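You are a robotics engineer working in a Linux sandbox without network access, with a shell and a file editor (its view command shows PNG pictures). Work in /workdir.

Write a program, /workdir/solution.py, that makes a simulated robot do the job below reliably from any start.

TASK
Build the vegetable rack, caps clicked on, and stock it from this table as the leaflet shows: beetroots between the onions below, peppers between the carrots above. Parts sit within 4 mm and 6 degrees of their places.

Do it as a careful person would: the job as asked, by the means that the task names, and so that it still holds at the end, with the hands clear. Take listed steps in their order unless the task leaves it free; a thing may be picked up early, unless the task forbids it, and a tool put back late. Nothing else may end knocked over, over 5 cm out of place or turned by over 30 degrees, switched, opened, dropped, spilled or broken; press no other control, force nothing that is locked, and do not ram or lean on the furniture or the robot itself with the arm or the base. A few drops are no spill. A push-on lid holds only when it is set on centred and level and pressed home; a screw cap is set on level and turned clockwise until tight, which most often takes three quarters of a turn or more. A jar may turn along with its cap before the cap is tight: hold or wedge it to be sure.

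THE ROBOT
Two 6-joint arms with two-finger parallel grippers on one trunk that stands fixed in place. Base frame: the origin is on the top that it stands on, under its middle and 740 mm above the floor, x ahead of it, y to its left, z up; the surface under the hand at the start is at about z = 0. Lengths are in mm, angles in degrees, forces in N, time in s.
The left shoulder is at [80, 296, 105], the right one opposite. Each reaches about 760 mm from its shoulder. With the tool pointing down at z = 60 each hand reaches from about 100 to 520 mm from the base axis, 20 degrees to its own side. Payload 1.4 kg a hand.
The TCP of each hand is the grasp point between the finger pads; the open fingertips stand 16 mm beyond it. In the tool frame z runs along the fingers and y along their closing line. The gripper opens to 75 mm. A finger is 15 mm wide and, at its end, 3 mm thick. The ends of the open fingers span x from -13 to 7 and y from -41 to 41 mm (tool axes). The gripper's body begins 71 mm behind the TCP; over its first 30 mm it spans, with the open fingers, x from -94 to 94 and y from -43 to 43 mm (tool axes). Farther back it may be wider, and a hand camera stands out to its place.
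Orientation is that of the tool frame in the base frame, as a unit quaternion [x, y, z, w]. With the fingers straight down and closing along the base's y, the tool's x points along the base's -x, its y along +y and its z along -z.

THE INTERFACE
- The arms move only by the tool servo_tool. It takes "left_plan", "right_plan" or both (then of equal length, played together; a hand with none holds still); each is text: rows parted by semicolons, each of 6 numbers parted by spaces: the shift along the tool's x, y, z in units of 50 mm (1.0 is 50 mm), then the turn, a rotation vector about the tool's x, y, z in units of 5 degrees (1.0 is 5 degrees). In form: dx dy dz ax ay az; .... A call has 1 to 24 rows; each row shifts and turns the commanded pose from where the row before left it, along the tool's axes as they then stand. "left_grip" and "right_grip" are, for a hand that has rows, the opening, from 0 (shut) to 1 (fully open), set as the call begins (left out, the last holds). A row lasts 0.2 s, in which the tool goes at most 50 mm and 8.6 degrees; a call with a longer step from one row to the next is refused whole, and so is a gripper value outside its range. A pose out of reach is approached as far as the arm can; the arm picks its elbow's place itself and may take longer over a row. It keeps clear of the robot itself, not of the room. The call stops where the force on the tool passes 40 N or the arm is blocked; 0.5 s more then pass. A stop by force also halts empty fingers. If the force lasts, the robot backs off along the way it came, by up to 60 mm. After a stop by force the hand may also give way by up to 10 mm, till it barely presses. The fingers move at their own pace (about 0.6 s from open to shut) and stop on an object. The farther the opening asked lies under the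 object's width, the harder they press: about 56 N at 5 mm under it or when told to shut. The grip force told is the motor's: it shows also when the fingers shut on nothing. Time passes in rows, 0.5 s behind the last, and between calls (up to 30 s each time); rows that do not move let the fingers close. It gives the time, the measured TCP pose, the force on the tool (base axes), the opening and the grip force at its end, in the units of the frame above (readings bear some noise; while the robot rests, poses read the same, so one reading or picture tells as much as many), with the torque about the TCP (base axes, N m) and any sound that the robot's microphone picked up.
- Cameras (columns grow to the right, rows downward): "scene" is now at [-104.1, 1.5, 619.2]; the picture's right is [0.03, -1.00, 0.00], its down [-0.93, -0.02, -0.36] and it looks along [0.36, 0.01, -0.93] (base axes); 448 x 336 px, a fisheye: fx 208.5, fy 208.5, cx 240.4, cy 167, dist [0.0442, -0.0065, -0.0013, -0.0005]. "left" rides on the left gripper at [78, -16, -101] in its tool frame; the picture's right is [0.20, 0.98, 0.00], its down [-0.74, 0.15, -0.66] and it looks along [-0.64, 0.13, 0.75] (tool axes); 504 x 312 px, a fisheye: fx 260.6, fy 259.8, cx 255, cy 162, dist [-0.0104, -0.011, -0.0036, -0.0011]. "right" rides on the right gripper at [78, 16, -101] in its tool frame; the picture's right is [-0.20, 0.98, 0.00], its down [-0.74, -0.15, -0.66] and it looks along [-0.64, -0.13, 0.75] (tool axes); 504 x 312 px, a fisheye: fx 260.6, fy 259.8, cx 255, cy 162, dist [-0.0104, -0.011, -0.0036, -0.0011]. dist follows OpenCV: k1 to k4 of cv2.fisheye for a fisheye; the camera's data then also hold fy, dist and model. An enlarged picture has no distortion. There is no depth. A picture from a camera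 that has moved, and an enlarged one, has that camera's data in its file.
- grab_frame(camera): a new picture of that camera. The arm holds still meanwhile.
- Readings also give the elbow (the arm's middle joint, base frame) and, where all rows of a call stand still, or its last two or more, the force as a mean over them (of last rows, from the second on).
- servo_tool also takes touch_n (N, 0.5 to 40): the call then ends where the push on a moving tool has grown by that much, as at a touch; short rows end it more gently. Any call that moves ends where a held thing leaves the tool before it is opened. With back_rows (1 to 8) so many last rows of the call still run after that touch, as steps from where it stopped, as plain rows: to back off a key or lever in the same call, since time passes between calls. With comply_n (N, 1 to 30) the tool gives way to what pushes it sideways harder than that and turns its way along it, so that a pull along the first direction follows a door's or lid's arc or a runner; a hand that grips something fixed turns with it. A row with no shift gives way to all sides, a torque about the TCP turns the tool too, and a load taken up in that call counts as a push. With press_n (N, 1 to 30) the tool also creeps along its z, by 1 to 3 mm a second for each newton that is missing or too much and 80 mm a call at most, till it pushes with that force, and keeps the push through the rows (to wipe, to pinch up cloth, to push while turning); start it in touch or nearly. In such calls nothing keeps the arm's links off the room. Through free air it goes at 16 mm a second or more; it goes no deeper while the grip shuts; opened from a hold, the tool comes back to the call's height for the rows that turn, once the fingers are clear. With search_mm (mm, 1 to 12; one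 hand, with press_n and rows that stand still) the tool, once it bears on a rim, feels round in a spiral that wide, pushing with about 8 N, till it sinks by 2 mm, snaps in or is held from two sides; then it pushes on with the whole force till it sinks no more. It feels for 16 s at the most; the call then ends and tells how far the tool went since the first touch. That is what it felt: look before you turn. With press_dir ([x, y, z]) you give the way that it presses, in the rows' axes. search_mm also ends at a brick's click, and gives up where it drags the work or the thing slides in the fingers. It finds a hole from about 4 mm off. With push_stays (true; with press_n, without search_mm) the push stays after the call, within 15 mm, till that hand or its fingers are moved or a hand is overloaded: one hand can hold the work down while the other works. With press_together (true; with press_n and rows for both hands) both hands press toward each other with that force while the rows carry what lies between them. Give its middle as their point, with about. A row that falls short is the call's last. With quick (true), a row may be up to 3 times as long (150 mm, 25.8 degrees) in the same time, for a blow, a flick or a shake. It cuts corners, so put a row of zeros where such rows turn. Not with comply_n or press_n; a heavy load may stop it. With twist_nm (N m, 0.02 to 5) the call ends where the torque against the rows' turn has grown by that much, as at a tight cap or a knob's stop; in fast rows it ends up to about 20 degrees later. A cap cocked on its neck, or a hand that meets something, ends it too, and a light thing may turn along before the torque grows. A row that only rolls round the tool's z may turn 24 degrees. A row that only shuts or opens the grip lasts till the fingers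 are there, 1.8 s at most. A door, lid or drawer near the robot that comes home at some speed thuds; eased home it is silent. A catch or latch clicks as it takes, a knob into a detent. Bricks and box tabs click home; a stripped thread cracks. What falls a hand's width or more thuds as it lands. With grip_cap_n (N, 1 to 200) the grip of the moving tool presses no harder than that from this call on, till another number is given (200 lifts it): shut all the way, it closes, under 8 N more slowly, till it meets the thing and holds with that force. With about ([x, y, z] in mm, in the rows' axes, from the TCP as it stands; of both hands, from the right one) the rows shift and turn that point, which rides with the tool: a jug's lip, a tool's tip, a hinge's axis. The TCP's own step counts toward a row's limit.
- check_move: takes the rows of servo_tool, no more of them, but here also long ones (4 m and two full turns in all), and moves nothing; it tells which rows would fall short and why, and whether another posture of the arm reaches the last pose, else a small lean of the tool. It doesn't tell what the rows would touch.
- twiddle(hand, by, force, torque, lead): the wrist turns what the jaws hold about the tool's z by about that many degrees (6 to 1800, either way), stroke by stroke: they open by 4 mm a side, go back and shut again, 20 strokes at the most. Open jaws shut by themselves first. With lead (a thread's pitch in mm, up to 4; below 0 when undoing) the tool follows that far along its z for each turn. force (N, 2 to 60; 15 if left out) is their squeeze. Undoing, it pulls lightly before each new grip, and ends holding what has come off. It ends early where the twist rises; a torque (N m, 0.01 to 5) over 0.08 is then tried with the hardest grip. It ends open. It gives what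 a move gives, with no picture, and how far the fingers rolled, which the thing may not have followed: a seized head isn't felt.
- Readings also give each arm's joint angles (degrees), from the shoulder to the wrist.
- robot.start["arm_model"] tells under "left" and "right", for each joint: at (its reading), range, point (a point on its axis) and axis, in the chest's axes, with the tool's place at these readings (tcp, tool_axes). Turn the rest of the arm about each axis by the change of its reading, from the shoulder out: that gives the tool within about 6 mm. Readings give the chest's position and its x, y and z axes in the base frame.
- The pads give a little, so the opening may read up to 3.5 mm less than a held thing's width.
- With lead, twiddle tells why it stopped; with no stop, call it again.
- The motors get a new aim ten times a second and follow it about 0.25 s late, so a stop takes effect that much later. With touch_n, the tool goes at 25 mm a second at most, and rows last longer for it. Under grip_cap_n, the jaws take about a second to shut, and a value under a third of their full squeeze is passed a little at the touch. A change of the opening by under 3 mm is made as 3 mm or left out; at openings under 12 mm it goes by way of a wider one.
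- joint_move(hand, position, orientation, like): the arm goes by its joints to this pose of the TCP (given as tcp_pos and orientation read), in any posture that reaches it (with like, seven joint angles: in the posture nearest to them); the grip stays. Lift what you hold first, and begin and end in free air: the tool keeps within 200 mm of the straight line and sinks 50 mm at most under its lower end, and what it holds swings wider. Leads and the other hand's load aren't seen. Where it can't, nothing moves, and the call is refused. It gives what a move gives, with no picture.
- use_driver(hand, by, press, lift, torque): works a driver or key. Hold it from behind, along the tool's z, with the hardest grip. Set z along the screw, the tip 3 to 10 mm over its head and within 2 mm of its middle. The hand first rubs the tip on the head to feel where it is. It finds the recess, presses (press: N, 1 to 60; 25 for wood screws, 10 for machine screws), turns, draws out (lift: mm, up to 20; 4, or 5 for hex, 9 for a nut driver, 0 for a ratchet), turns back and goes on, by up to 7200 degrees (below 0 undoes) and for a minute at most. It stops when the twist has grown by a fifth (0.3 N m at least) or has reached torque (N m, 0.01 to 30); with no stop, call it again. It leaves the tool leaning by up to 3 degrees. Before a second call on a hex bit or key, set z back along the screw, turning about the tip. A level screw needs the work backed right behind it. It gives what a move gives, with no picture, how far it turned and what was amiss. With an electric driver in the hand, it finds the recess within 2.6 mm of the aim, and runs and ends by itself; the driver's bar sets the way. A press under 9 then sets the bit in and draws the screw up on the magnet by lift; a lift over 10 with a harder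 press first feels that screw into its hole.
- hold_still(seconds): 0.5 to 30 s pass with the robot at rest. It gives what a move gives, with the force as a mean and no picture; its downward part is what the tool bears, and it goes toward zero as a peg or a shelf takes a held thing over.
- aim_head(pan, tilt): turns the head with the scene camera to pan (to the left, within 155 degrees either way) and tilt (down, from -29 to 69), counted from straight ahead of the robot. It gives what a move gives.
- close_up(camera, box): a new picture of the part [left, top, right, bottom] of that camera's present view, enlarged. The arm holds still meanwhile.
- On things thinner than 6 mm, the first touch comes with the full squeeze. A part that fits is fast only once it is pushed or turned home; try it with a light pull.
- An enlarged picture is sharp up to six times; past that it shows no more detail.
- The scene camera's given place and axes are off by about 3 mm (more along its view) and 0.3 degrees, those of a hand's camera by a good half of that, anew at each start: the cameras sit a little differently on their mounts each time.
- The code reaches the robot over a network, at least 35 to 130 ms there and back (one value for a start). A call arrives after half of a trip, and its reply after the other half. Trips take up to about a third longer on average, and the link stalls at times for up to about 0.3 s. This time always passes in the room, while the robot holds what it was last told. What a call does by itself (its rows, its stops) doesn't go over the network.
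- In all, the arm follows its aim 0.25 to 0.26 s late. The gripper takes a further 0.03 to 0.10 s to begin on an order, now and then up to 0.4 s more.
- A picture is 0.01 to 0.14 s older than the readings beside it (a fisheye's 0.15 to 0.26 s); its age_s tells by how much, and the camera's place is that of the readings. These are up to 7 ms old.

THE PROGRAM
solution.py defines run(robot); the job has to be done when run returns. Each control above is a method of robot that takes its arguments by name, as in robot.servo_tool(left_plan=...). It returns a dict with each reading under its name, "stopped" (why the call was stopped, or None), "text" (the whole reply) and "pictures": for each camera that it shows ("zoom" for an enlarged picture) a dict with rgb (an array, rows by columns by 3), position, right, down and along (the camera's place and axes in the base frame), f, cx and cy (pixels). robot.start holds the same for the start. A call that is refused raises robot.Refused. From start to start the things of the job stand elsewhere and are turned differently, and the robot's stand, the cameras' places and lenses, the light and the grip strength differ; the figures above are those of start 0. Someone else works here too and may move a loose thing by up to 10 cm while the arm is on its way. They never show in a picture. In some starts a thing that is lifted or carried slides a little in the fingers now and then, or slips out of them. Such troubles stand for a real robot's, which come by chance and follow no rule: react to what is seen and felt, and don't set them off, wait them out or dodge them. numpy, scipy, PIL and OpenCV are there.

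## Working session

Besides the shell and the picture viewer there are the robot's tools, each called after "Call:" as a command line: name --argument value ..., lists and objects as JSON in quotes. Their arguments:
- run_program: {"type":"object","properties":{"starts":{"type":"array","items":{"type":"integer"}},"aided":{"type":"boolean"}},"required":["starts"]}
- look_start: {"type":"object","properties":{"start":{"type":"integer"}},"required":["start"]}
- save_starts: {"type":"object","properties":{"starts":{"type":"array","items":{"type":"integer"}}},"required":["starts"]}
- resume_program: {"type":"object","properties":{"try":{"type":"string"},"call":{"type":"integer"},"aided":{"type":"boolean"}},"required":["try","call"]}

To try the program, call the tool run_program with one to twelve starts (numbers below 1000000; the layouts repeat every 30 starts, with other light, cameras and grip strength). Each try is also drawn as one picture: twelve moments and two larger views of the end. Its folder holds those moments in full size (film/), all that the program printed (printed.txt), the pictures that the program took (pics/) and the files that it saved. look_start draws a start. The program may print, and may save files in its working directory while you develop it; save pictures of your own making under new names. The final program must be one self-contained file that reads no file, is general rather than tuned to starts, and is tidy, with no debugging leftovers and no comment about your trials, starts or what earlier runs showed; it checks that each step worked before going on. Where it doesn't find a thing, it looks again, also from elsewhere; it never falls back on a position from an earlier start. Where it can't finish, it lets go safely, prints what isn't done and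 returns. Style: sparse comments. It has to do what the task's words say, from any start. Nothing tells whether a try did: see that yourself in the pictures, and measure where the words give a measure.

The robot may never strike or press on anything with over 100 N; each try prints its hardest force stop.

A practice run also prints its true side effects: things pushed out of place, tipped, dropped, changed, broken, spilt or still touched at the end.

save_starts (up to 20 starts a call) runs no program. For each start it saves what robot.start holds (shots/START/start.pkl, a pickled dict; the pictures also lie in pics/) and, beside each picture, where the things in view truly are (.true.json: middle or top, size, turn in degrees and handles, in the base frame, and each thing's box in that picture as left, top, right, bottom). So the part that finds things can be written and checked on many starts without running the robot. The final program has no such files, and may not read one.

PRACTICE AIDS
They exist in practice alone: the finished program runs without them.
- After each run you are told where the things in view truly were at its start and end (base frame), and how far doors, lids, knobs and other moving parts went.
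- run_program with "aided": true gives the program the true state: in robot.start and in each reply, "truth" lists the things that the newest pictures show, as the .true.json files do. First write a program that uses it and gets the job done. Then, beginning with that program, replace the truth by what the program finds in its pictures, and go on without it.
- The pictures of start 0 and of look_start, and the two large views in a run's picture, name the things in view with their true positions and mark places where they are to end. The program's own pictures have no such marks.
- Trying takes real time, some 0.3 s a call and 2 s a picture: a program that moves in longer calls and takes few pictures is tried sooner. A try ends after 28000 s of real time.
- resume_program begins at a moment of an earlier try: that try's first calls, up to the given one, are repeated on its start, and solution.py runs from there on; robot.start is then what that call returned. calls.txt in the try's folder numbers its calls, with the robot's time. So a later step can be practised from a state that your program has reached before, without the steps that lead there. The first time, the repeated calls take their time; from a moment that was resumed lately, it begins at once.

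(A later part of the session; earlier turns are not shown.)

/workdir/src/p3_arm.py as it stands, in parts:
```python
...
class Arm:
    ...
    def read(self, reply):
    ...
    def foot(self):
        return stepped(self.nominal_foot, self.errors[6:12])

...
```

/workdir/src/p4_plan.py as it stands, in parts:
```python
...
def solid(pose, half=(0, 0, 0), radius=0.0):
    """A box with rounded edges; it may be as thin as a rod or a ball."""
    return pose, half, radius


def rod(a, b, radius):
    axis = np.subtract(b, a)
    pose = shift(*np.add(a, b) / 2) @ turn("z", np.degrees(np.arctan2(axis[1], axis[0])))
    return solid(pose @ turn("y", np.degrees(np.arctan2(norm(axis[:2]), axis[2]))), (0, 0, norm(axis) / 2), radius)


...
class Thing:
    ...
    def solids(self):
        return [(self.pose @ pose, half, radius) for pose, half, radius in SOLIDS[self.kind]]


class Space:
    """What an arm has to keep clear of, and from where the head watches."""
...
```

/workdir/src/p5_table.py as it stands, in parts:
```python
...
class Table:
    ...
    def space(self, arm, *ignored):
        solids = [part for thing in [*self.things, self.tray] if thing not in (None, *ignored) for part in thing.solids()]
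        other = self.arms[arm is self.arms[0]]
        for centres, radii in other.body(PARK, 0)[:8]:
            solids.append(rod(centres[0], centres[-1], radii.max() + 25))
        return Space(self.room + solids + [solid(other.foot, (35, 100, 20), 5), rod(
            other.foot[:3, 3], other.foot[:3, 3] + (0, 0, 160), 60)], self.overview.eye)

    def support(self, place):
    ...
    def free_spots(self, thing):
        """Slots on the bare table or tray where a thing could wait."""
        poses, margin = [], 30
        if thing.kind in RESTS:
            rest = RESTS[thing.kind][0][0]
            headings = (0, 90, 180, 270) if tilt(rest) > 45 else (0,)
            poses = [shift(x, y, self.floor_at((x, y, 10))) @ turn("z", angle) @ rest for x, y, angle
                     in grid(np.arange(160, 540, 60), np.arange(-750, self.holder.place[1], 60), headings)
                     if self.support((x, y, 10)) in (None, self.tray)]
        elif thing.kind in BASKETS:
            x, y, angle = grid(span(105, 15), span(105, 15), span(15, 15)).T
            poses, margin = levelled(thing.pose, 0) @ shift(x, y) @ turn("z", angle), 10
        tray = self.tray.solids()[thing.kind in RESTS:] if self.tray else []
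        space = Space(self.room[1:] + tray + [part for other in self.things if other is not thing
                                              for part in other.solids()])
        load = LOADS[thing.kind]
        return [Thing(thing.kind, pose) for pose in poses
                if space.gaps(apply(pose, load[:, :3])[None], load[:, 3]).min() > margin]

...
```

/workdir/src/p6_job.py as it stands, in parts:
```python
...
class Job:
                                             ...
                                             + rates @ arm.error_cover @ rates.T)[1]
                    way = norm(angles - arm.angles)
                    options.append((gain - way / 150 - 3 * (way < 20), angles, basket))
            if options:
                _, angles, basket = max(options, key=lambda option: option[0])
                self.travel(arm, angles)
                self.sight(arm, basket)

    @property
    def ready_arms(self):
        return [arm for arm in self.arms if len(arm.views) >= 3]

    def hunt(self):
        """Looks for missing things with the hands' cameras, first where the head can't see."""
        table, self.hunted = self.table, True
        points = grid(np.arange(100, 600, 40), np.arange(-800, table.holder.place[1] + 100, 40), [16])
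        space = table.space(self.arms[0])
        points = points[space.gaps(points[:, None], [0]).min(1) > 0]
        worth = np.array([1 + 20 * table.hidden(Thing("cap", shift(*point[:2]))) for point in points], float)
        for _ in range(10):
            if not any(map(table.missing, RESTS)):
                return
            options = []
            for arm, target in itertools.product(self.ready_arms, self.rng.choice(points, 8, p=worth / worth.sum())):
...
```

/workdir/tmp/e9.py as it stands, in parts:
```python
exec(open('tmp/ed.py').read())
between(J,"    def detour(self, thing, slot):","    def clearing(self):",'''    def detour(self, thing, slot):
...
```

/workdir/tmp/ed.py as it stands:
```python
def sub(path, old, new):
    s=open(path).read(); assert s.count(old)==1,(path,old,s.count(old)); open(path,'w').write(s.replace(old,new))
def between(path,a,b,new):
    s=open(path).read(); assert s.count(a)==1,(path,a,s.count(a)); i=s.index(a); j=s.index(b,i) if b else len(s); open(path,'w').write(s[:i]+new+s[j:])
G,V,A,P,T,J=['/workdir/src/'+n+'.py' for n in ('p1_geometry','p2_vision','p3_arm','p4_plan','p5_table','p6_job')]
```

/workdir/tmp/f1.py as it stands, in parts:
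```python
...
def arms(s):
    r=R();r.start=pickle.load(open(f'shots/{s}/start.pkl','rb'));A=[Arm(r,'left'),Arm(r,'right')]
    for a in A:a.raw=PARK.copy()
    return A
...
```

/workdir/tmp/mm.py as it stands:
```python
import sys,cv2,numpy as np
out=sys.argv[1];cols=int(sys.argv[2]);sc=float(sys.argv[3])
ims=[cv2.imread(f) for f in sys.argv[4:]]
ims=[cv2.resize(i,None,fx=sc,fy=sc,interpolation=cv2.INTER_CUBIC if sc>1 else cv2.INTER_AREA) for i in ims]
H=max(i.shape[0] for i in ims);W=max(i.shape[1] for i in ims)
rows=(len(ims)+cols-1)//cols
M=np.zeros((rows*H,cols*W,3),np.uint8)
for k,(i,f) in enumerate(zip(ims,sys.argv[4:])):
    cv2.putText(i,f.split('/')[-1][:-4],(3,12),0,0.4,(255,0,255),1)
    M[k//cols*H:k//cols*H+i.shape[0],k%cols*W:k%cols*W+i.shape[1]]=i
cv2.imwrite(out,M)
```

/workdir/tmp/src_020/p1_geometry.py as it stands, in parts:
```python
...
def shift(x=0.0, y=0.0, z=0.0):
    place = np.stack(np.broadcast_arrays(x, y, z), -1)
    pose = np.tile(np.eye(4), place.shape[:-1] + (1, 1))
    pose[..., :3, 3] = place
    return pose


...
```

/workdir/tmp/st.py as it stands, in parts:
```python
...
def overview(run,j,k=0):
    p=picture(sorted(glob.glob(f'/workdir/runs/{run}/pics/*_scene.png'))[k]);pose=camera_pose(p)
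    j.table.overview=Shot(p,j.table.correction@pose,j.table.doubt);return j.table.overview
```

```bash
cd /workdir && for s in 2 13 23 0; do echo "== $s"; grep -E "TAKE|PLACED|SETB|DROPPED|tray|STOPPED" runs/027_start$s/log.txt | cut -c1-220 | head -30; done; ls runs/027_start13 | head -30; ls runs/027_start13/film
```

```text
== 2
[19 19s]    tray (264.0 -676.0 0.0 h6.0 t0.0) 1.00
[70 114s] TAKE right green (256.3 -345.2 -0.0 h93.2 t0.0) -> (169.7 -410.0 0.0 h78.2 t0.0) SPOT cost 0.0 0.0 pitch 84 84 [-17  11 111  64  92  70] [-43   1 121  63  93  59]
[93 154s] PLACED green (178.1 -414.0 0.1 h75.6 t0.0) local LOOSE misfit -1.00 TRUE ([176.0, -412.0, 39.0], array([-2.1,  2. ,  7.9]), -105.0, 3)
== 13
[20 19s]    tray (240.0 -588.0 0.0 h1.5 t0.0) 1.00
[68 109s] TAKE right green (270.2 -273.1 -0.0 h90.7 t0.0) -> (180.7 -319.2 0.0 h105.7 t0.0) SPOT cost 0.1 0.1 pitch 84 84 [ -3  14 107  65  91  87] [ -8  -3 125  63  93  66]
== 23
[19 19s]    tray (312.0 -388.0 0.0 h9.0 t0.0) 1.00
[65 111s] TAKE left green (208.5 -5.5 0.1 h6.5 t0.0) -> (190.6 -113.3 0.0 h21.5 t0.0) SPOT cost 0.0 0.0 pitch 84 84 [  64   -6  128   53   87 -109] [ 79  17 103  55  90 -79]
== 0
[18 19s]    tray (340.0 -396.0 0.0 h175.5 t0.0) 1.00
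[65 114s] TAKE right green (291.2 -85.9 0.1 h87.3 t0.0) -> (199.9 -111.7 0.0 h102.3 t0.0) SPOT cost 0.0 0.0 pitch 84 84 [ 62   7 115  56  95 -26] [ 79 -11 132  57  95 -23]
[83 154s] PLACED green (199.8 -111.0 -0.0 h102.3 t0.0) local LOOSE misfit -1.00 TRUE ([199.0, -112.0, 31.0], array([-0.8, -1. ,  0. ]), -77.0, 0)
[93 163s]    tray (340.0 -396.0 0.0 h175.5 t0.0) 1.00
[93 163s] TAKE right cap (457.7 -194.6 0.0 h0.0 t0.0) -> (457.7 -194.6 0.0 h0.0 t0.0) SPOT cost 2.2 2.2 pitch 85 85 [14 39 76 60 91 14] [14 39 76 60 91 14]
[107 193s] DROPPED cap None
[107 193s] TAKE right cap (411.6 -174.5 0.0 h0.0 t0.0) -> (411.6 -174.5 0.0 h0.0 t0.0) SPOT cost 2.2 2.2 pitch 85 85 [18 31 90 55 91 18] [18 31 90 55 91 18]
[113 207s] SETBACK the hand is held up
[125 218s]    tray (340.0 -396.0 0.0 h175.5 t0.0) 1.00
[125 218s] TAKE left cap (427.6 74.3 0.0 h0.0 t0.0) -> (427.6 74.3 0.0 h-60.0 t0.0) SPOT cost 2.2 2.2 pitch 85 85 [ 34  42  72  63  87 -26] [ 34  42  72  63  87 -26]
[139 249s] DROPPED cap None
[139 249s] TAKE right pepper (344.5 -311.0 42.0 h0.0 t0.0) -> (344.5 -311.0 42.0 h70.0 t0.0) SPOT cost 0.0 0.0 pitch 90 90 [  5   9 112  59  90 -65] [  5   9 112  59  90 -65]
[153 280s] DROPPED pepper ([340.0, -300.0, 42.0], array([-4.4, 12. ,  0. ]), 25.0, 3)
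[153 280s] TAKE right pepper (226.9 -470.4 42.0 h0.0 t0.0) -> (226.9 -470.4 42.0 h30.0 t0.0) SPOT cost 0.0 0.0 pitch 90 90 [-36  -1 123  58  90 -66] [-36  -1 123  58  90 -66]
[166 309s] DROPPED pepper ([230.0, -470.0, 42.0], array([3.8, 1.7, 0. ]), -15.0, 3)
[166 309s] TAKE left post (407.9 345.0 6.0 h-1.6 t0.0) -> (407.9 345.0 6.0 h8.4 t0.0) SPOT cost 0.0 0.0 pitch 70 70 [-8  6 93 61 90  1] [-8  6 93 61 90  1]
[180 337s] DROPPED post ([345.0, 347.0, 101.0], array([-63.9,   1.5,   0.5]), -91.0, 0)
[180 337s] TAKE left post (348.0 346.7 6.0 h-1.6 t0.0) -> (348.0 346.7 6.0 h8.4 t0.0) SPOT cost 0.0 0.0 pitch 70 70 [-10  -6 106  61  89  -1] [-10  -6 106  61  89  -1]
[194 363s] DROPPED post ([346.0, 346.0, 101.0], array([-2.6, -0.3,  0.9]), -92.0, 0)
[202 363s]    tray (340.0 -396.0 0.0 h175.5 t0.0) 1.00
cal.pkl
calls.txt
f009_green.jpg
f010_yellow.jpg
f011_holder.jpg
f012_green.jpg
f013_yellow.jpg
f014_holder.jpg
f023_yellow.jpg
f024_yellow.jpg
f026_green.jpg
f027_green.jpg
f029_green.jpg
f030_green.jpg
f033_green.jpg
f034_green.jpg
f038_yellow.jpg
f039_yellow.jpg
f042_yellow.jpg
f043_yellow.jpg
f048_yellow.jpg
f049_yellow.jpg
f052_green.jpg
f053_green.jpg
f056_green.jpg
f057_green.jpg
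f060_yellow.jpg
f061_yellow.jpg
f064_green.jpg
f065_green.jpg
00_0s.png
01_17s.png
02_19s.png
03_30s.png
04_48s.png
05_62s.png
06_69s.png
07_84s.png
08_98s.png
09_122s.png
10_131s.png
11_138s.png
```

```bash
cd /workdir && python3 tmp/mm.py tmp/a.png 3 1 $(ls runs/027_start13/film/* | tail -1) $(ls runs/027_start2/film/* | tail -1) $(ls runs/027_start23/film/* | tail -1) $(ls runs/027_start13/film/* | head -1) $(ls runs/027_start2/film/* | head -1) $(ls runs/027_start23/film/* | head -1); ls runs/027_start13/pics | tail -5; grep -A12 "^\[107 193s\] TAKE" runs/027_start0/log.txt | cut -c1-200
```

```text
085_right.png
093_right.json
093_right.png
094_zoom.json
094_zoom.png
[107 193s] TAKE right cap (411.6 -174.5 0.0 h0.0 t0.0) -> (411.6 -174.5 0.0 h0.0 t0.0) SPOT cost 2.2 2.2 pitch 85 85 [18 31 90 55 91 18] [18 31 90 55 91 18]
[107 193s]    route right 1 0.0s gaps [135.8  52. ]
[110 201s]    fit cap cam504 m0.98 (411.7 -175.9 -0.1 h-0.0 t0.1) moved [ 0.1 -1.4 -0.1  0.1 -0.1  0. ] sd [1.6 1.6 0.4 0.3 0.3 0. ]
[110 201s]    recheck cap (411.7 -175.9 -0.1 h-0.0 t0.1) None
[111 204s]    slide z42 err [ 1.5  0.6  0.9  0.3 -0.2 -0. ] F [0.  0.5 2.5] open 41.7
[112 205s]    slide z19 err [-1.   1.1 13.4  0.3 -0.1 -0. ] F [ 3.6  1.7 10.4] open 41.3
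[113 207s] SETBACK the hand is held up
[113 207s] SNAP 113
[113 207s] RECOVER
[115 210s]    route right 1 0.0s gaps [ 45.2 135.9]
[119 218s]    fit green cam448 m0.83 (199.0 -112.5 0.0 h102.3 t0.0) moved [-0.3 -0.1  0.  -0.  -0.  -0. ] sd [0.4 0.4 0.1 0.  0.  0.1]
[120 218s]    fit yellow cam448 m0.98 (328.1 188.8 -0.1 h-178.7 t0.0) moved [ 0.  0. -0. -0. -0. -0.] sd [0.4 0.4 0.1 0.  0.  0.1]
[121 218s]    fit holder cam448 m1.00 (318.0 347.6 0.0 h-1.6 t0.0) moved [ 0.  0.  0. -0. -0. -0.] sd [0.5 0.5 0.1 0.  0.  0.1]
```

View /workdir/tmp/a.png

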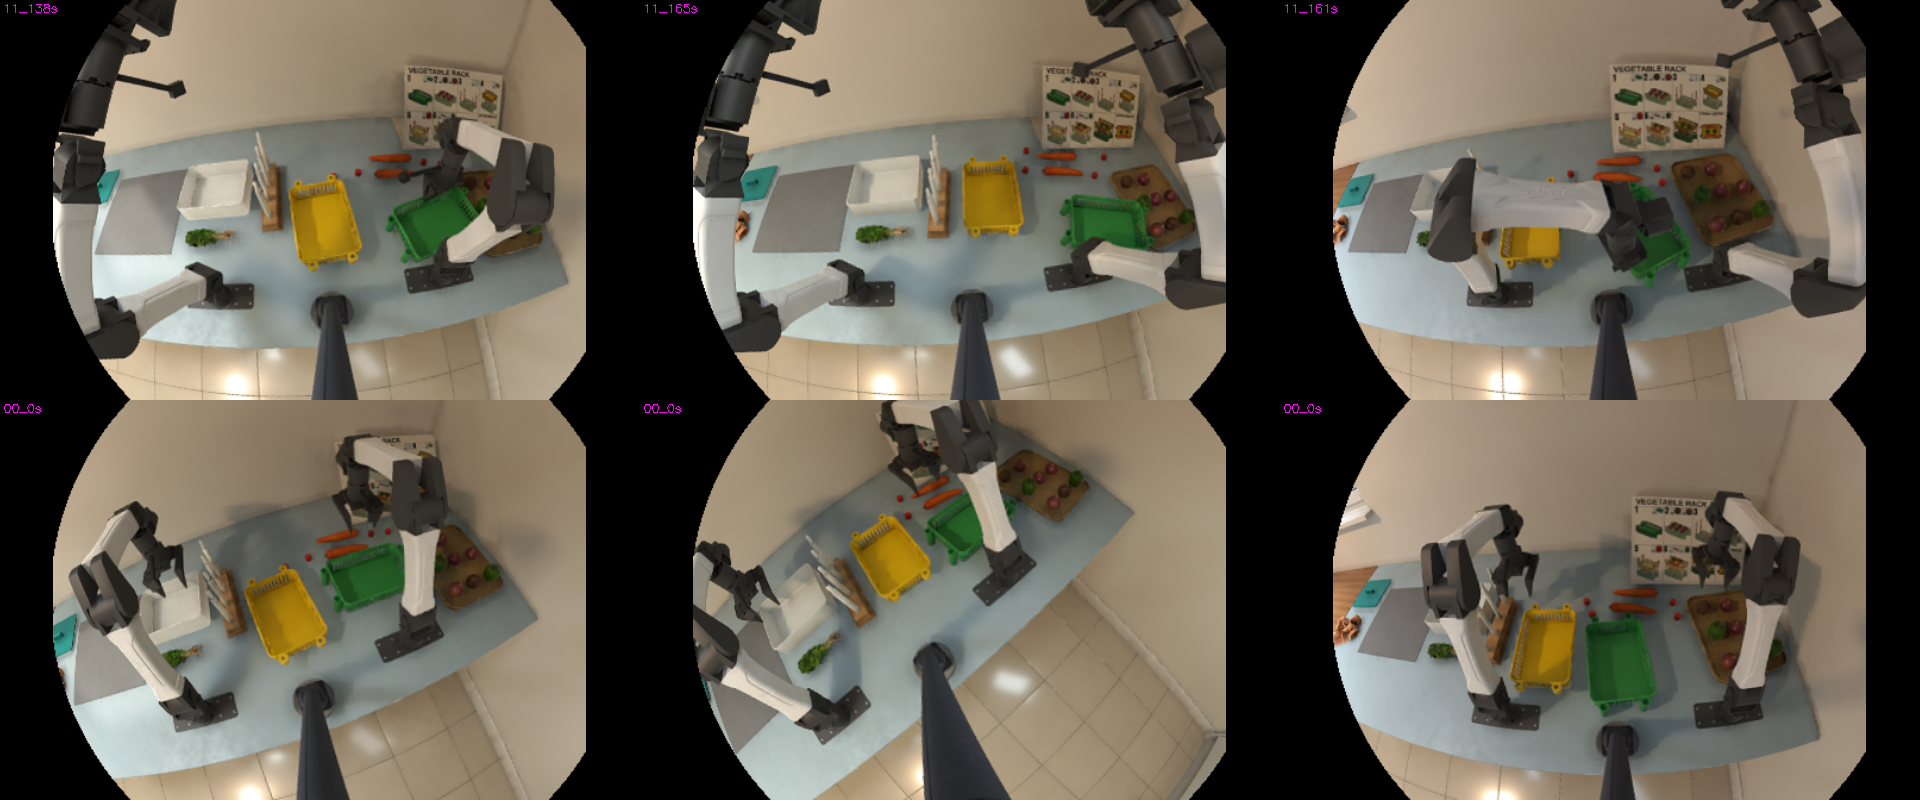

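```bash
cd /workdir && cat > tmp/e1.py <<'EOF'
exec(open('tmp/ed.py').read())
sub(T,'''        return Space(self.room + solids + [solid(other.foot, (35, 100, 20), 5), rod(
            other.foot[:3, 3], other.foot[:3, 3] + (0, 0, 160), 60)], self.overview.eye)
''','''        return Space(self.room + solids + other.stand + arm.stand[:1], self.overview.eye)
''')
sub(T,'''        space = Space(self.room[1:] + tray + [part for other in self.things if other is not thing
                                              for part in other.solids()])
''','''        others = [part for other in self.things if other is not thing for part in other.solids()]
        space = Space(self.room[1:] + tray + others + self.arms[0].stand + self.arms[1].stand)
''')
sub(A,'''    @property
    def angles(self):
        return self.raw + sag''','''    @property
    def stand(self):
        """The plate and the column under the shoulder, as solids."""
        return [solid(self.foot, (35, 100, 20), 5), solid(self.foot @ shift(z=80), (0, 0, 80), 60)]

    @property
    def angles(self):
        return self.raw + sag''')
EOF
python3 tmp/e1.py && cat dev/offline2.py | head -70; cat dev/full.py; cat build.sh
```

```text
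import sys
argv=sys.argv[1:];sys.argv=sys.argv[:1]
exec(open('/workdir/dev/offline.py').read().split("if __name__")[0])
def disturb(j,rng,kind):
    T=j.table;c=[t for t in T.things if t.kind==kind];t=c[rng.integers(len(c))];p=t.pose
    others=Space([s for o in T.things if o is not t for s in o.solids()]+(T.tray.solids() if kind in BASKETS else T.tray.solids()[1:])+T.room[1:5]+[solid(a.foot,(35,100,20),5) for a in j.arms])
    for _ in range(300):
        a=rng.uniform(0,7);r=rng.uniform(45,100);q=shift(r*np.cos(a),r*np.sin(a))@p
        q=shift(*q[:3,3])@turn('z',rng.uniform(-15,15))@shift(*-q[:3,3])@q
        L=LOADS[kind];pts=apply(q,L[:,:3])
        if others.gaps(pts[None],L[:,3]).min()>8 and pts[:,0].min()>70 and T.support(q[:3,3]+(0,0,10)) in (None,T.tray,t):
            t.pose=q
            if kind in RESTS:T.lay(t)
            return '%s %s->%s'%(kind,p[:2,3].round(),q[:2,3].round())
def plan(j):
    T=j.table;out=[];last=None;worst=0
    for _ in range(40):
        if not T.open_slots():break
        slots=T.open_slots(T.open_slots()[0].kind)
        try: w=(j.clearing() if slots[0].kind=='post' and not j.cleared else j.siting()) or j.choose(slots)
        except Setback as e:
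            out.append('!!'+str(e));t=(T.loose(slots[0].kind) or [None])[0]
            if t is None:break
            t.base,t.local=slots[0],np.eye(4);continue
        k=w.thing.kind
        w.thing.base=None;w.thing.pose=w.place.pose;w.thing.rest_on(w.slot if w.slot.base else None)
        if k in FITS and w.slot.base: w.thing.local=np.eye(4)
        if k=='carrot' and w.slot.base: w.thing.local[:3,3]=0
        if not w.slot.base: out.append('*'+k[:3]+(str(w.slot.place[:2].round()) if k in BASKETS else ''))
        elif w.cost>13: out.append('%s%.0f'%(k[:3],w.cost))
    else: out.append('!!LOOP')
    return out
if __name__=='__main__':
  kinds=argv[0].split(',')
  for seed in range(int(argv[1]),int(argv[2])):
    rng=np.random.default_rng(seed);j=world(seed%30);d=disturb(j,rng,kinds[rng.integers(len(kinds))])
    if not d: continue
    t0=time.time();out=plan(j);print(seed,d,'%.0fs'%(time.time()-t0),*out,flush=True)
SETBACKS=6
_run = run
run = harness(_run)
#!/bin/sh
# build.sh            -> final program
# build.sh dev/tN.py  -> with the development harness
cd /workdir
if [ -n "$1" ]; then cat src/p*.py dev/harness.py "$@" > solution.py; else cat src/p*.py > solution.py; fi
python3 -c "import ast;ast.parse(open('solution.py').read())" && wc -l solution.py
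```

```bash
cd /workdir && cat src/p2_vision.py
```

```text
# ------------------------------------------------------------------ shapes

class Shape:
    """A thing as a union of convex parts, true to rough mm; edges mislead inside a box of half size blurred."""

    def __init__(self, colour, parts, rough=0.1, blurred=(0, 0, 0)):
        self.colour, self.rough, self.blurred = colour, rough, blurred
        self.points = np.vstack(parts)
        self.cuts = np.cumsum([0] + [len(part) for part in parts])


def ring(radius, z, centre=(0, 0), count=32):
    angle = np.arange(count) * 2 * np.pi / count
    return np.c_[centre[0] + radius * np.cos(angle), centre[1] + radius * np.sin(angle), np.full(count, z)]


def turned(profile, centre=(0, 0)):
    return np.vstack([ring(radius, z, centre) for z, radius in profile])


def ball(radius, height, middle):
    angle = np.radians(np.arange(-82.5, 90, 15))
    return turned(zip(middle + height / 2 * np.sin(angle), radius * np.cos(angle)))


def bars(length, width, low, high, count=8):
    ends = np.linspace(-length / 2, length / 2, count + 1)
    return [grid(pair, (-width / 2, width / 2), (low, high)) for pair in zip(ends, ends[1:])]


def basket_wall(z, out):
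    """Half length, half width and corner radius of a basket's wall."""
    grown = 0.099 * z + out
    return 107.5 + grown, 72.7 + grown, 10.7 + grown


def rounded_loop(a, b, radius, z):
    pieces = []
    for k, sign in enumerate(((1, 1), (-1, 1), (-1, -1), (1, -1))):
        angle = np.radians(90 * k + np.linspace(0, 90, 6))
        arc = np.multiply(sign, (a - radius, b - radius)) + radius * np.c_[np.cos(angle), np.sin(angle)]
        following = arc[-1] * ((1, -1) if k % 2 else (-1, 1))
        pieces += [arc, np.linspace(arc[-1], following, 9 if k % 2 else 13)[1:-1]]
    loop = np.vstack(pieces)
    return np.c_[loop, np.full(len(loop), z)]


def basket_shape(colour, lug_radius, lug_foot):
    half, low, high = 0.92, 14.45, 47.8
    parts = []

    def band(loops, indices=None):
        for i in indices or range(len(loops[0])):
            parts.append(np.array([loop[j] for loop in loops for j in (i - 1, i)]))

    def wall(z, out):
        return rounded_loop(*basket_wall(z, out), z)

    parts.append(np.vstack([wall(0, 0), wall(FLOOR, 0)]))
    band([wall(0, 0), wall(0, -2 * half), wall(low, half), wall(low, -half)])
    band([wall(z, out) for z in (high, 59.8) for out in (-half, half)])
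    band([rounded_loop(114.8 + x, 79.9 + x, 18 + x, 59.8 + y) for x, y, _ in ring(2.1, 0, count=12)])
    slots = ((15, 12.55, 6.28), (10, 11.83, 5.7))
    for side in range(4):
        (count, pitch, width), other = slots[side % 2], slots[1 - side % 2]
        first = (1 - count) / 2 * pitch - width / 2
        faces = []
        for z, out in itertools.product((low, high), (-half, half)):
            a, b, radius = basket_wall(z, out)
            a, b = (b, a) if side % 2 else (a, b)
            angle = np.radians(np.linspace(180, 90, 4))
            line = [(-a, (other[0] - 1) / 2 * other[1] + other[2] / 2)]
            line += list(np.c_[radius - a + radius * np.cos(angle), b - radius + radius * np.sin(angle)])
            line += [(first + k * pitch + e, b) for k in range(count) for e in (0, width)]
            faces.append(apply(turn("z", 90 * side), np.c_[line, np.full(len(line), z)]))
        band(faces, [*range(1, 6), *range(7, len(faces[0]), 2)])
    for x, y in LUGS:
        parts.append(turned([(lug_foot, lug_radius), (RIM, lug_radius)], (x, y)))
        parts.append(grid((x, np.sign(x) * 113), (y - 1.5, y + 1.5), (lug_foot + 2, RIM - 2)))
    return Shape(colour, parts, blurred=(112, 80, 12))


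LUGS = grid((-126.5, 126.5), (-50, 50))
RIM, FLOOR, RING_FOOT = 62.0, 4.0, 43.8
POST_LENGTH, SHOULDER = 190.0, 158.5
HOLDER_PLACES, HOLDER_FLOOR = (-90, -30, 30, 90), 6.0
# A carrot's sections: place along it, the middle's offsets downward and sideways, radius.
CARROT = np.array([(-74.4, 5.7, 0.1, 2.8), (-68, 5.0, 0.1, 6.9), (-50, 3.3, -1.0, 10), (-25, 0.7, -2.5, 11.7),
                   (0, -0.5, -2.6, 13.7), (25, -1.5, -1.8, 14.5), (45, -1.9, -0.7, 14.8), (60, -1.5, 0.2, 14.1),
                   (68, -2.0, 0.7, 12.6), (73, -2.8, 0.1, 8.3)])


def basket_screens():
    """A basket's floor and walls, each as a plane's normal and offset and as the corners of what it hides."""
    screens = [((0, 0, 1), 0, rounded_loop(*basket_wall(0, 1), 0))]
    for side in range(4):
        (a, b), (c, d) = (basket_wall(z, out)[:2][::1 - 2 * (side % 2)] for z, out in ((0, 1), (RIM, 3)))
        corners = np.vstack([grid((-a, a), (b, b - 3), [0]), grid((-c, c), (d, d - 6), [RIM + 1])])
        screens.append((turn("z", 90 * side)[:3, 1], d - 3, apply(turn("z", 90 * side), corners)))
    return screens


BASKETS = ("green", "yellow")
SCREENS = basket_screens()
LUG_HULLS = {kind: np.array([turned([(foot, 13), (RIM, 13)], lug) for lug in LUGS])
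             for kind, foot in (("green", 0), ("yellow", RING_FOOT))}
SHAPES = {
    "green": basket_shape("green", 11.5, 0.0),
    "yellow": basket_shape("yellow", 12.0, RING_FOOT),
    "holder": Shape("wood", bars(240, 64, 0, 5) + bars(231, 40, 0, 35.5)),
    "post": Shape("white", [turned([(z, 7.5), (z + SHOULDER / 8, 7.5)]) for z in np.arange(8) * SHOULDER / 8]
                  + [turned([(SHOULDER, 4.8), (186, 4.8), (POST_LENGTH, 2.4)])], 0.25),
    "cap": Shape("ruddy", [turned([(0, 10.7), (14, 10.8), (18, 10)])], 0.3),
    "onion": Shape("purple", [ball(25, 45, -2)], 0.8),
    "beetroot": Shape("purple", [ball(23, 43, -1.5)], 1.0),
    "pepper": Shape("pepper", [turned([(-38.5, 11.6), (-36.5, 16), (-27.5, 20.7), (-14, 25), (0, 26.7), (10, 25),
                                       (17, 20.6), (19.5, 15.3)])], 0.8),
    "carrot": Shape("orange", [np.vstack([ring(radius, z, (x, y)) for z, x, y, radius in CARROT[first:last]])
                               for first, last in ((0, 3), (2, 4), (3, 5), (4, 6), (5, 10))], 0.5),
}


# ------------------------------------------------------------------ vision

# Limits (from 0 to 1, from 1 to 0) on magenta = log(rb / gg) and warmth = log(r / b) / 2.
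COLOURS = {
    "green": {"magenta": (-9, -8, -0.8, -0.3), "warmth": (-9, -8, 0.15, 0.35)},
    "yellow": {"magenta": (-9, -8, -0.8, -0.4), "warmth": (0.3, 0.55, 8, 9), "redness": (-0.05, 0.1, 8, 9)},
    "pepper": {"magenta": (-9, -8, -0.65, -0.4), "warmth": (0.1, 0.22, 8, 9), "redness": (-9, -8, 0.03, 0.15)},
    "orange": {"magenta": (-1.7, -1.3, 0.3, 0.6), "warmth": (0.5, 0.65, 8, 9), "redness": (0.5, 0.7, 8, 9)},
    "red": {"magenta": (0.45, 0.8, 8, 9), "warmth": (0.3, 0.5, 8, 9)},
    "ruddy": {"redness": (0.1, 0.25, 8, 9), "magenta": (-0.05, 0.15, 8, 9)},
    "purple": {"magenta": (-0.14, -0.02, 8, 9), "warmth": (0.12, 0.24, 0.62, 0.75)},
    "dusky": {"magenta": (-0.65, -0.4, 8, 9), "redness": (-0.12, 0.05, 8, 9), "warmth": (0.08, 0.2, 0.62, 0.75)},
    "wood": {"magenta": (-0.55, -0.4, 0.03, 0.15), "warmth": (0.14, 0.24, 0.62, 0.75)},
    "wicker": {"warmth": (0.2, 0.36, 0.7, 0.9)},
    "white": {"magenta": (-0.6, -0.35, 0.05, 0.2), "warmth": (-0.12, -0.04, 0.3, 0.4), "light": (50, 70, 998, 999)},
}
FAINT = ("white", "ruddy")  # Edges of these colours are told by contrast.
SCATTER = np.random.default_rng(0).normal(size=(2000, 6)) * np.linspace(0, 1, 2000)[:, None] ** 0.2


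class Shot:
    """A picture with its camera's pose, the doubt in that pose and the robot's outline."""

    def __init__(self, picture, pose, doubt):
        self.rgb = picture["rgb"].astype(np.float32)
        self.size = np.array(self.rgb.shape[1::-1])
        self.focal = np.array([picture["f"], picture.get("fy", picture["f"])])
        self.centre = np.array([picture["cx"], picture["cy"]]) - 0.5
        self.bend = picture["dist"] if picture.get("model") == "fisheye" else None
        self.pose, self.doubt = pose, doubt
        self.hidden = np.zeros(self.rgb.shape[:2], np.uint8)
        smooth = cv2.GaussianBlur(self.rgb, (0, 0), 0.7)
        r, g, b = np.moveaxis(np.log(smooth + 6), -1, 0)
        self.maps = {"magenta": r + b - 2 * g, "warmth": (r - b) / 2, "redness": r - g, "light": smooth.max(-1)}

    @property
    def eye(self):
        return self.pose[:3, 3]

    def colour(self, name):
        if name not in self.maps:
            self.maps[name] = np.min([np.minimum(ramp(self.maps[key], a, b), ramp(self.maps[key], d, c))
                                      for key, (a, b, c, d) in COLOURS[name].items()], 0)
        return self.maps[name]

    def pixels(self, points):
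        local = (points - self.eye) @ self.pose[:3, :3]
        flat, depth = local[..., :2], local[..., 2:]
        if self.bend is None:
            return self.centre + self.focal * flat / np.maximum(depth, 1)
        radius = norm(flat, axis=-1, keepdims=True) + 1e-9
        angle = np.minimum(np.arctan2(radius, depth), 1.5)
        angle = angle * np.polyval([*self.bend[::-1], 1], angle ** 2)
        return self.centre + self.focal * flat * angle / radius

    def sample(self, image, pixels, how=cv2.INTER_LINEAR):
        flat = np.asarray(pixels, np.float32).reshape(-1, 2)
        padded = np.resize(flat, (len(flat) // 1024 + 1, 1024, 2))
        values = cv2.remap(image, padded, None, how, borderMode=cv2.BORDER_REPLICATE)
        return values.reshape((-1,) + image.shape[2:])[:len(flat)].reshape(pixels.shape[:-1] + image.shape[2:])

    def shows(self, pixels, border=3):
        inside = ((pixels >= border) & (pixels < self.size - 1 - border)).all(-1)
        return inside & (self.sample(self.hidden, pixels, cv2.INTER_NEAREST) == 0)

    def without(self, parts):
        """The same picture, with what the convex parts cover counted as unseen."""
        shot = copy.copy(self)
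        shot.hidden = self.hidden.copy()
        for part in parts:
            front = part[(part - self.eye) @ self.pose[:3, 2] > 12]
            if len(front) > 2:
                corners = np.clip(self.pixels(front), -20000, 20000).astype(np.int32)
                cv2.fillConvexPoly(shot.hidden, cv2.convexHull(corners), 1)
        return shot

    def tinted(self, region):
        """The same picture, allowing for the green light on purple things within a convex region."""
        shot = copy.copy(self)
        inside = self.without([region]).hidden > self.hidden
        shot.maps = {**self.maps, "purple": np.where(inside, self.colour("dusky"), self.colour("purple"))}
        return shot

    def seen_share(self, shape, pose):
        return self.shows(self.pixels(apply(pose, shape.points))).mean()

    def box(self, points, margin):
        """A square part of the picture round points, for an enlarged picture."""
        pixels = np.clip(self.pixels(points), 0, self.size)
        low, high = pixels.min(0), pixels.max(0)
        size = np.minimum(max((high - low).max() + 2 * margin, self.size[0] / 6), self.size)
        corner = np.clip((low + high - size) / 2, 0, self.size - size)
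        return [int(value) for value in (*corner, *(corner + size))]

    def plan(self, name, height, area, pitch):
        """The map of that name as seen from above, at a height; also the points looked at."""
        xs, ys = (np.arange(low, high, pitch) for low, high in area)
        points = np.stack(np.broadcast_arrays(xs[:, None], ys, height), -1)
        pixels = self.pixels(points)
        return self.sample(self.colour(name), pixels) * self.shows(pixels, 0), points

    def outline(self, shape, pose, gap=1.4, pitch=4.0):
        """Points of the shape's silhouette that have gap pixels free outside, with pixels and normals."""
        pixels = np.clip(self.pixels(apply(pose, shape.points)), -2500, 2500).astype(np.float32)
        fine = np.round((pixels * 3 + 1) * 16).astype(np.int32)
        mask = np.zeros(self.size[::-1] * 3, np.uint8)
        edges = []
        for first, last in zip(shape.cuts, shape.cuts[1:]):
            hull = first + cv2.convexHull(pixels[first:last], returnPoints=False)[:, 0]
            cv2.fillConvexPoly(mask, fine[hull], 1, 8, 4)
            edges.append(np.c_[hull, np.append(hull[1:], hull[0])])
        a, b = np.vstack(edges).T
        along = pixels[b] - pixels[a]
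        length = norm(along, axis=1)
        run = np.cumsum(length)
        marks = np.arange(pitch / 2, run[-1], pitch)
        k = np.searchsorted(run, marks)
        share = ((run[k] - marks) / length[k])[:, None]
        points = shape.points[a[k]] * share + shape.points[b[k]] * (1 - share)
        normals = unit(along[k, ::-1] * (1, -1))
        spots = self.pixels(apply(pose, points))
        probes = spots[:, None] + np.r_[-1.4, np.linspace(0.6, gap, 6)][:, None] * normals[:, None]
        covered = self.sample(mask, probes * 3 + 1, cv2.INTER_NEAREST) > 0
        good = covered[:, 0] & ~covered[:, 1:].any(1) & self.shows(spots) & self.shows(probes[:, 0])
        good &= (np.abs(points) >= shape.blurred).any(1)
        return points[good], spots[good], normals[good]

    def edges(self, colour, spots, normals, reach):
        """Where the edge lies along each normal, to a fraction of a pixel, and whether it is clear."""
        offsets = np.arange(-reach - 2, reach + 2.1, 0.5)
        lines = spots[:, None] + offsets[:, None] * normals[:, None]
        inner = np.r_[np.ones(4), np.zeros(5)][None].astype(np.float32) / 4
        drop = inner - inner[:, ::-1]
        share = self.sample(self.colour(colour), lines)
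        if colour in FAINT:
            contrast = norm(cv2.filter2D(self.sample(self.rgb, lines), -1, drop), axis=-1)
            strength = cv2.filter2D(share, -1, inner) * contrast / (contrast + 9)
        else:
            strength = cv2.filter2D(share, -1, drop)
        strength, offsets = strength[:, 4:-4], offsets[4:-4]
        best = np.argmax(strength * (1 - 0.3 * np.abs(offsets) / reach), 1)
        found = spots + offsets[best, None] * normals
        near = np.arange(-2, 2.1, 0.25)
        rgb = self.sample(self.rgb, found[:, None] + near[:, None] * normals[:, None], cv2.INTER_CUBIC)
        if colour not in FAINT:
            rgb = rgb - 0.7 * rgb.mean(-1, keepdims=True)
        across = rgb[:, -3:].mean(1) - rgb[:, :3].mean(1)
        slope = np.maximum(np.einsum("ijk,ik->ij", np.diff(rgb, axis=1), across), 0) ** 2
        found = found + (slope @ (near[1:] - 0.125) / (slope.sum(1) + 1e-9))[:, None] * normals
        return found, strength[np.arange(len(best)), best] > 0.45

    def scores(self, shape, pose, candidates, depths=(1.5, 4.0)):
        """How well the silhouette fits the picture at each of the candidate poses near pose."""
        points, spots, normals = self.outline(shape, pose, gap=8, pitch=3)
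        if len(points) < 12:
            return np.zeros(len(candidates))
        keep = np.linspace(0, len(points) - 1, min(len(points), 90)).astype(int)
        points, normals = points[keep], normals[keep]
        zoom = self.focal[0] / distance(self.pose, pose)
        spots = self.pixels(apply(candidates, points))
        image, total, count = self.colour(shape.colour), 0, 0
        for depth in depths:
            inner, outer = (spots + sign * max(depth * zoom, 1) * normals for sign in (-1, 1))
            if shape.colour in FAINT:
                contrast = norm(self.sample(self.rgb, inner) - self.sample(self.rgb, outer), axis=-1)
                value = self.sample(image, inner) * contrast / (contrast + 9)
            else:
                value = self.sample(image, inner) - 0.7 * self.sample(image, outer)
            seen = self.shows(inner) & self.shows(outer)
            for basket in set(BASKETS) - {shape.colour}:
                seen &= self.sample(self.colour(basket), inner) < 0.9
            total, count = total + (value * seen).sum(1), count + seen.sum(1)
        return total / np.maximum(count, 0.7 * len(depths) * len(points))

    def search(self, shape, pose, candidates, depths=(1.5, 4.0)):
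        scores = self.scores(shape, pose, candidates, depths)
        return candidates[scores.argmax()], scores.max()

    def fit(self, shape, pose, cover, start=None, reaches=(6, 4, 3, 2, 2)):
        """Updates a pose and its covariance by the silhouette's edges; also tells the share that matched."""
        prior = inv(cover)
        nudges = np.vstack([np.zeros(6), 0.01 * np.eye(6)])
        now, swell = pose if start is None else start, np.zeros(3)
        slack = max(0.6, shape.rough * self.focal[0] / distance(self.pose, pose))
        for reach in np.maximum(reaches, round(3 * slack)):
            points, spots, normals = self.outline(shape, now, gap=1.4 if reach <= 3 else 2.5 * reach)
            if len(points) < 12:
                return pose, cover, 0.0
            found, clear = self.edges(shape.colour, spots, normals, reach)
            # All edges may seem a little too far out, more so at one end: three more unknowns.
            sides = (spots - spots.mean(0)) / np.ptp(spots, axis=0).max()
            ways = slack * np.c_[np.full(len(spots), 0.45 + 1.5 * shape.rough), 1.2 * sides].T
            for _ in range(3):
                misses = ((self.pixels(apply(stepped(now, nudges), points)) - found) * normals).sum(-1)
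                rates, misses = np.vstack([(misses[1:] - misses[0]) / 0.01, ways]), misses[0] + swell @ ways
                weights = clear / (1 + (misses / max(slack, reach / 4)) ** 2)
                weights *= min(1, 60 / (weights.sum() + 1e-9)) / slack ** 2
                info = (rates * weights) @ rates.T + np.diag([0] * 6 + [1] * 3)
                pull = rates @ (weights * misses) + np.r_[prior @ step_between(pose, now), swell]
                change = -np.linalg.solve(info + np.pad(prior, (0, 3)), pull)
                now, swell = stepped(now, change[:6]), swell + change[6:]
        matched = (clear & (np.abs(misses) < 2 * slack)).sum() / max(len(points), 30)
        info = info[:6, :6] - info[:6, 6:] @ np.linalg.solve(info[6:, 6:], info[6:, :6])
        doubt = carried(self.doubt, self.pose, now) + np.diag([shape.rough ** 2 / 4] * 3 + [0] * 3)
        blur = inv(np.eye(6) + info @ doubt)
        cover = inv(prior + blur @ info)
        return stepped(pose, cover @ blur @ (info + prior) @ step_between(pose, now)), cover, matched

    def locate(self, shape, pose, cover):
        """Searches as far as cover allows, then fits."""
        root = np.linalg.cholesky(cover + carried(self.doubt, self.pose, pose))
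        start, size = pose, np.ptp(shape.points, axis=0).min()
        for scale, depth in ((1.4, min(size / 4, 8)), (0.35, 4)):
            start, _ = self.search(shape, start, stepped(start, scale * SCATTER @ root.T), (depth / 2.5, depth))
        return self.fit(shape, pose, cover, start)


def patches(share, points, closing=1):
    """The connected patches of a plan view, each as its points."""
    kernel = cv2.getStructuringElement(cv2.MORPH_ELLIPSE, (2 * closing + 1,) * 2)
    mask = cv2.morphologyEx((share > 0.5).astype(np.uint8), cv2.MORPH_CLOSE, kernel)
    mask = cv2.morphologyEx(mask, cv2.MORPH_OPEN, np.ones((3, 3), np.uint8))
    count, labels, stats, _ = cv2.connectedComponentsWithStats(mask)
    return [points[labels == k] for k in range(1, count) if stats[k, cv2.CC_STAT_AREA] > 20]


def frame_of(patch):
    """Pose, length and width of the smallest rectangle round a patch."""
    (x, y), (length, width), angle = cv2.minAreaRect(patch[:, :2].astype(np.float32))
    if width > length:
        length, width, angle = width, length, angle + 90
    return shift(x, y, patch[0, 2]) @ turn("z", angle), length, width


# How each loose thing may rest: its pose over the surface, and the height at which it looks widest.
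RESTS = {
    "onion": [(shift(z=25), 25)],
    "beetroot": [(shift(z=23), 23)],
    "pepper": [(shift(z=38), 35)],
    "carrot": [(shift(z=14) @ turn("y", 90), 14)],
    "cap": [(shift(), 9)],
}
RED_OF_CAP = Shape("red", [turned([(0, 10.3), (17.5, 10.4)])])


def detect(shot, kind, floor, area):
    """Poses and scores of the things of a kind that rest at the height floor."""
    shape, found = RED_OF_CAP if kind == "cap" else SHAPES[kind], []
    size = np.ptp(shape.points, axis=0)
    for rest, middle in RESTS[kind]:
        for patch in patches(*shot.plan(shape.colour, floor + middle, area, 2), 2):
            if not 0.2 < 4 * len(patch) / (size[0] * size[2]) < 16:
                continue
            centre = shift(*patch.mean(0)[:2], floor)
            if tilt(rest) < 45:
                places = np.unique((patch[:, None, :2] + grid((-4, 4), (-4, 4))).reshape(-1, 2), axis=0)
                places = places[::len(places) // 2500 + 1]
                trials = [(centre @ rest, shift(places[:, 0], places[:, 1], floor) @ rest)]
            else:
                x, y, angle = grid(span(15, 2.5), span(10, 2), span(9, 3)).T
                axis = np.linalg.eigh(np.cov(patch[:, :2].T))[1][:, 1]
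                along = np.degrees(np.arctan2(axis[1], axis[0]))
                frames = [centre @ turn("z", along + flip) @ shift(end) for flip, end in grid((0, 180), span(60, 30))]
                trials = [(frame @ rest, frame @ shift(x, y) @ turn("z", angle) @ rest) for frame in frames]
            poses = np.vstack([candidates for _, candidates in trials])
            scores = np.concatenate([shot.scores(shape, pose, candidates, (1.5, 4, size[0] / 4))
                                     * (0.7 + 0.3 * shot.seen_share(shape, pose)) for pose, candidates in trials])
            while scores.max() > 0.45:
                best = scores.argmax()
                found.append((poses[best], scores[best]))
                scores[(np.abs(apply(inv(poses[best]), poses[:, :3, 3])) < 0.8 * size).all(1)] = 0
    return found


def purple_kind(shot, pose):
    spots = shot.pixels(pose[:3, 3] + grid(*[span(12, 6)] * 3))
    return "onion" if np.median(shot.sample(shot.maps["magenta"], spots)) > 0.25 else "beetroot"
```

```bash
cd /workdir && (OMP_NUM_THREADS=1 timeout 500 python3 dev/offline2.py green 4 5 & OMP_NUM_THREADS=1 timeout 500 python3 dev/offline2.py green 10 12; wait) && rm -rf src_bak_1830 && cp -r src src_bak_1830 && ./build.sh dev/full.py
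```

```text
10 green [ 273. -337.]->[ 217. -366.] 72s *gre[ 261. -376.] *car
4 green [ 272. -332.]->[ 204. -356.] 79s *gre[ 249. -363.] *car
11 green [232.  60.]->[209.  -1.] 46s *car
2315 solution.py
```

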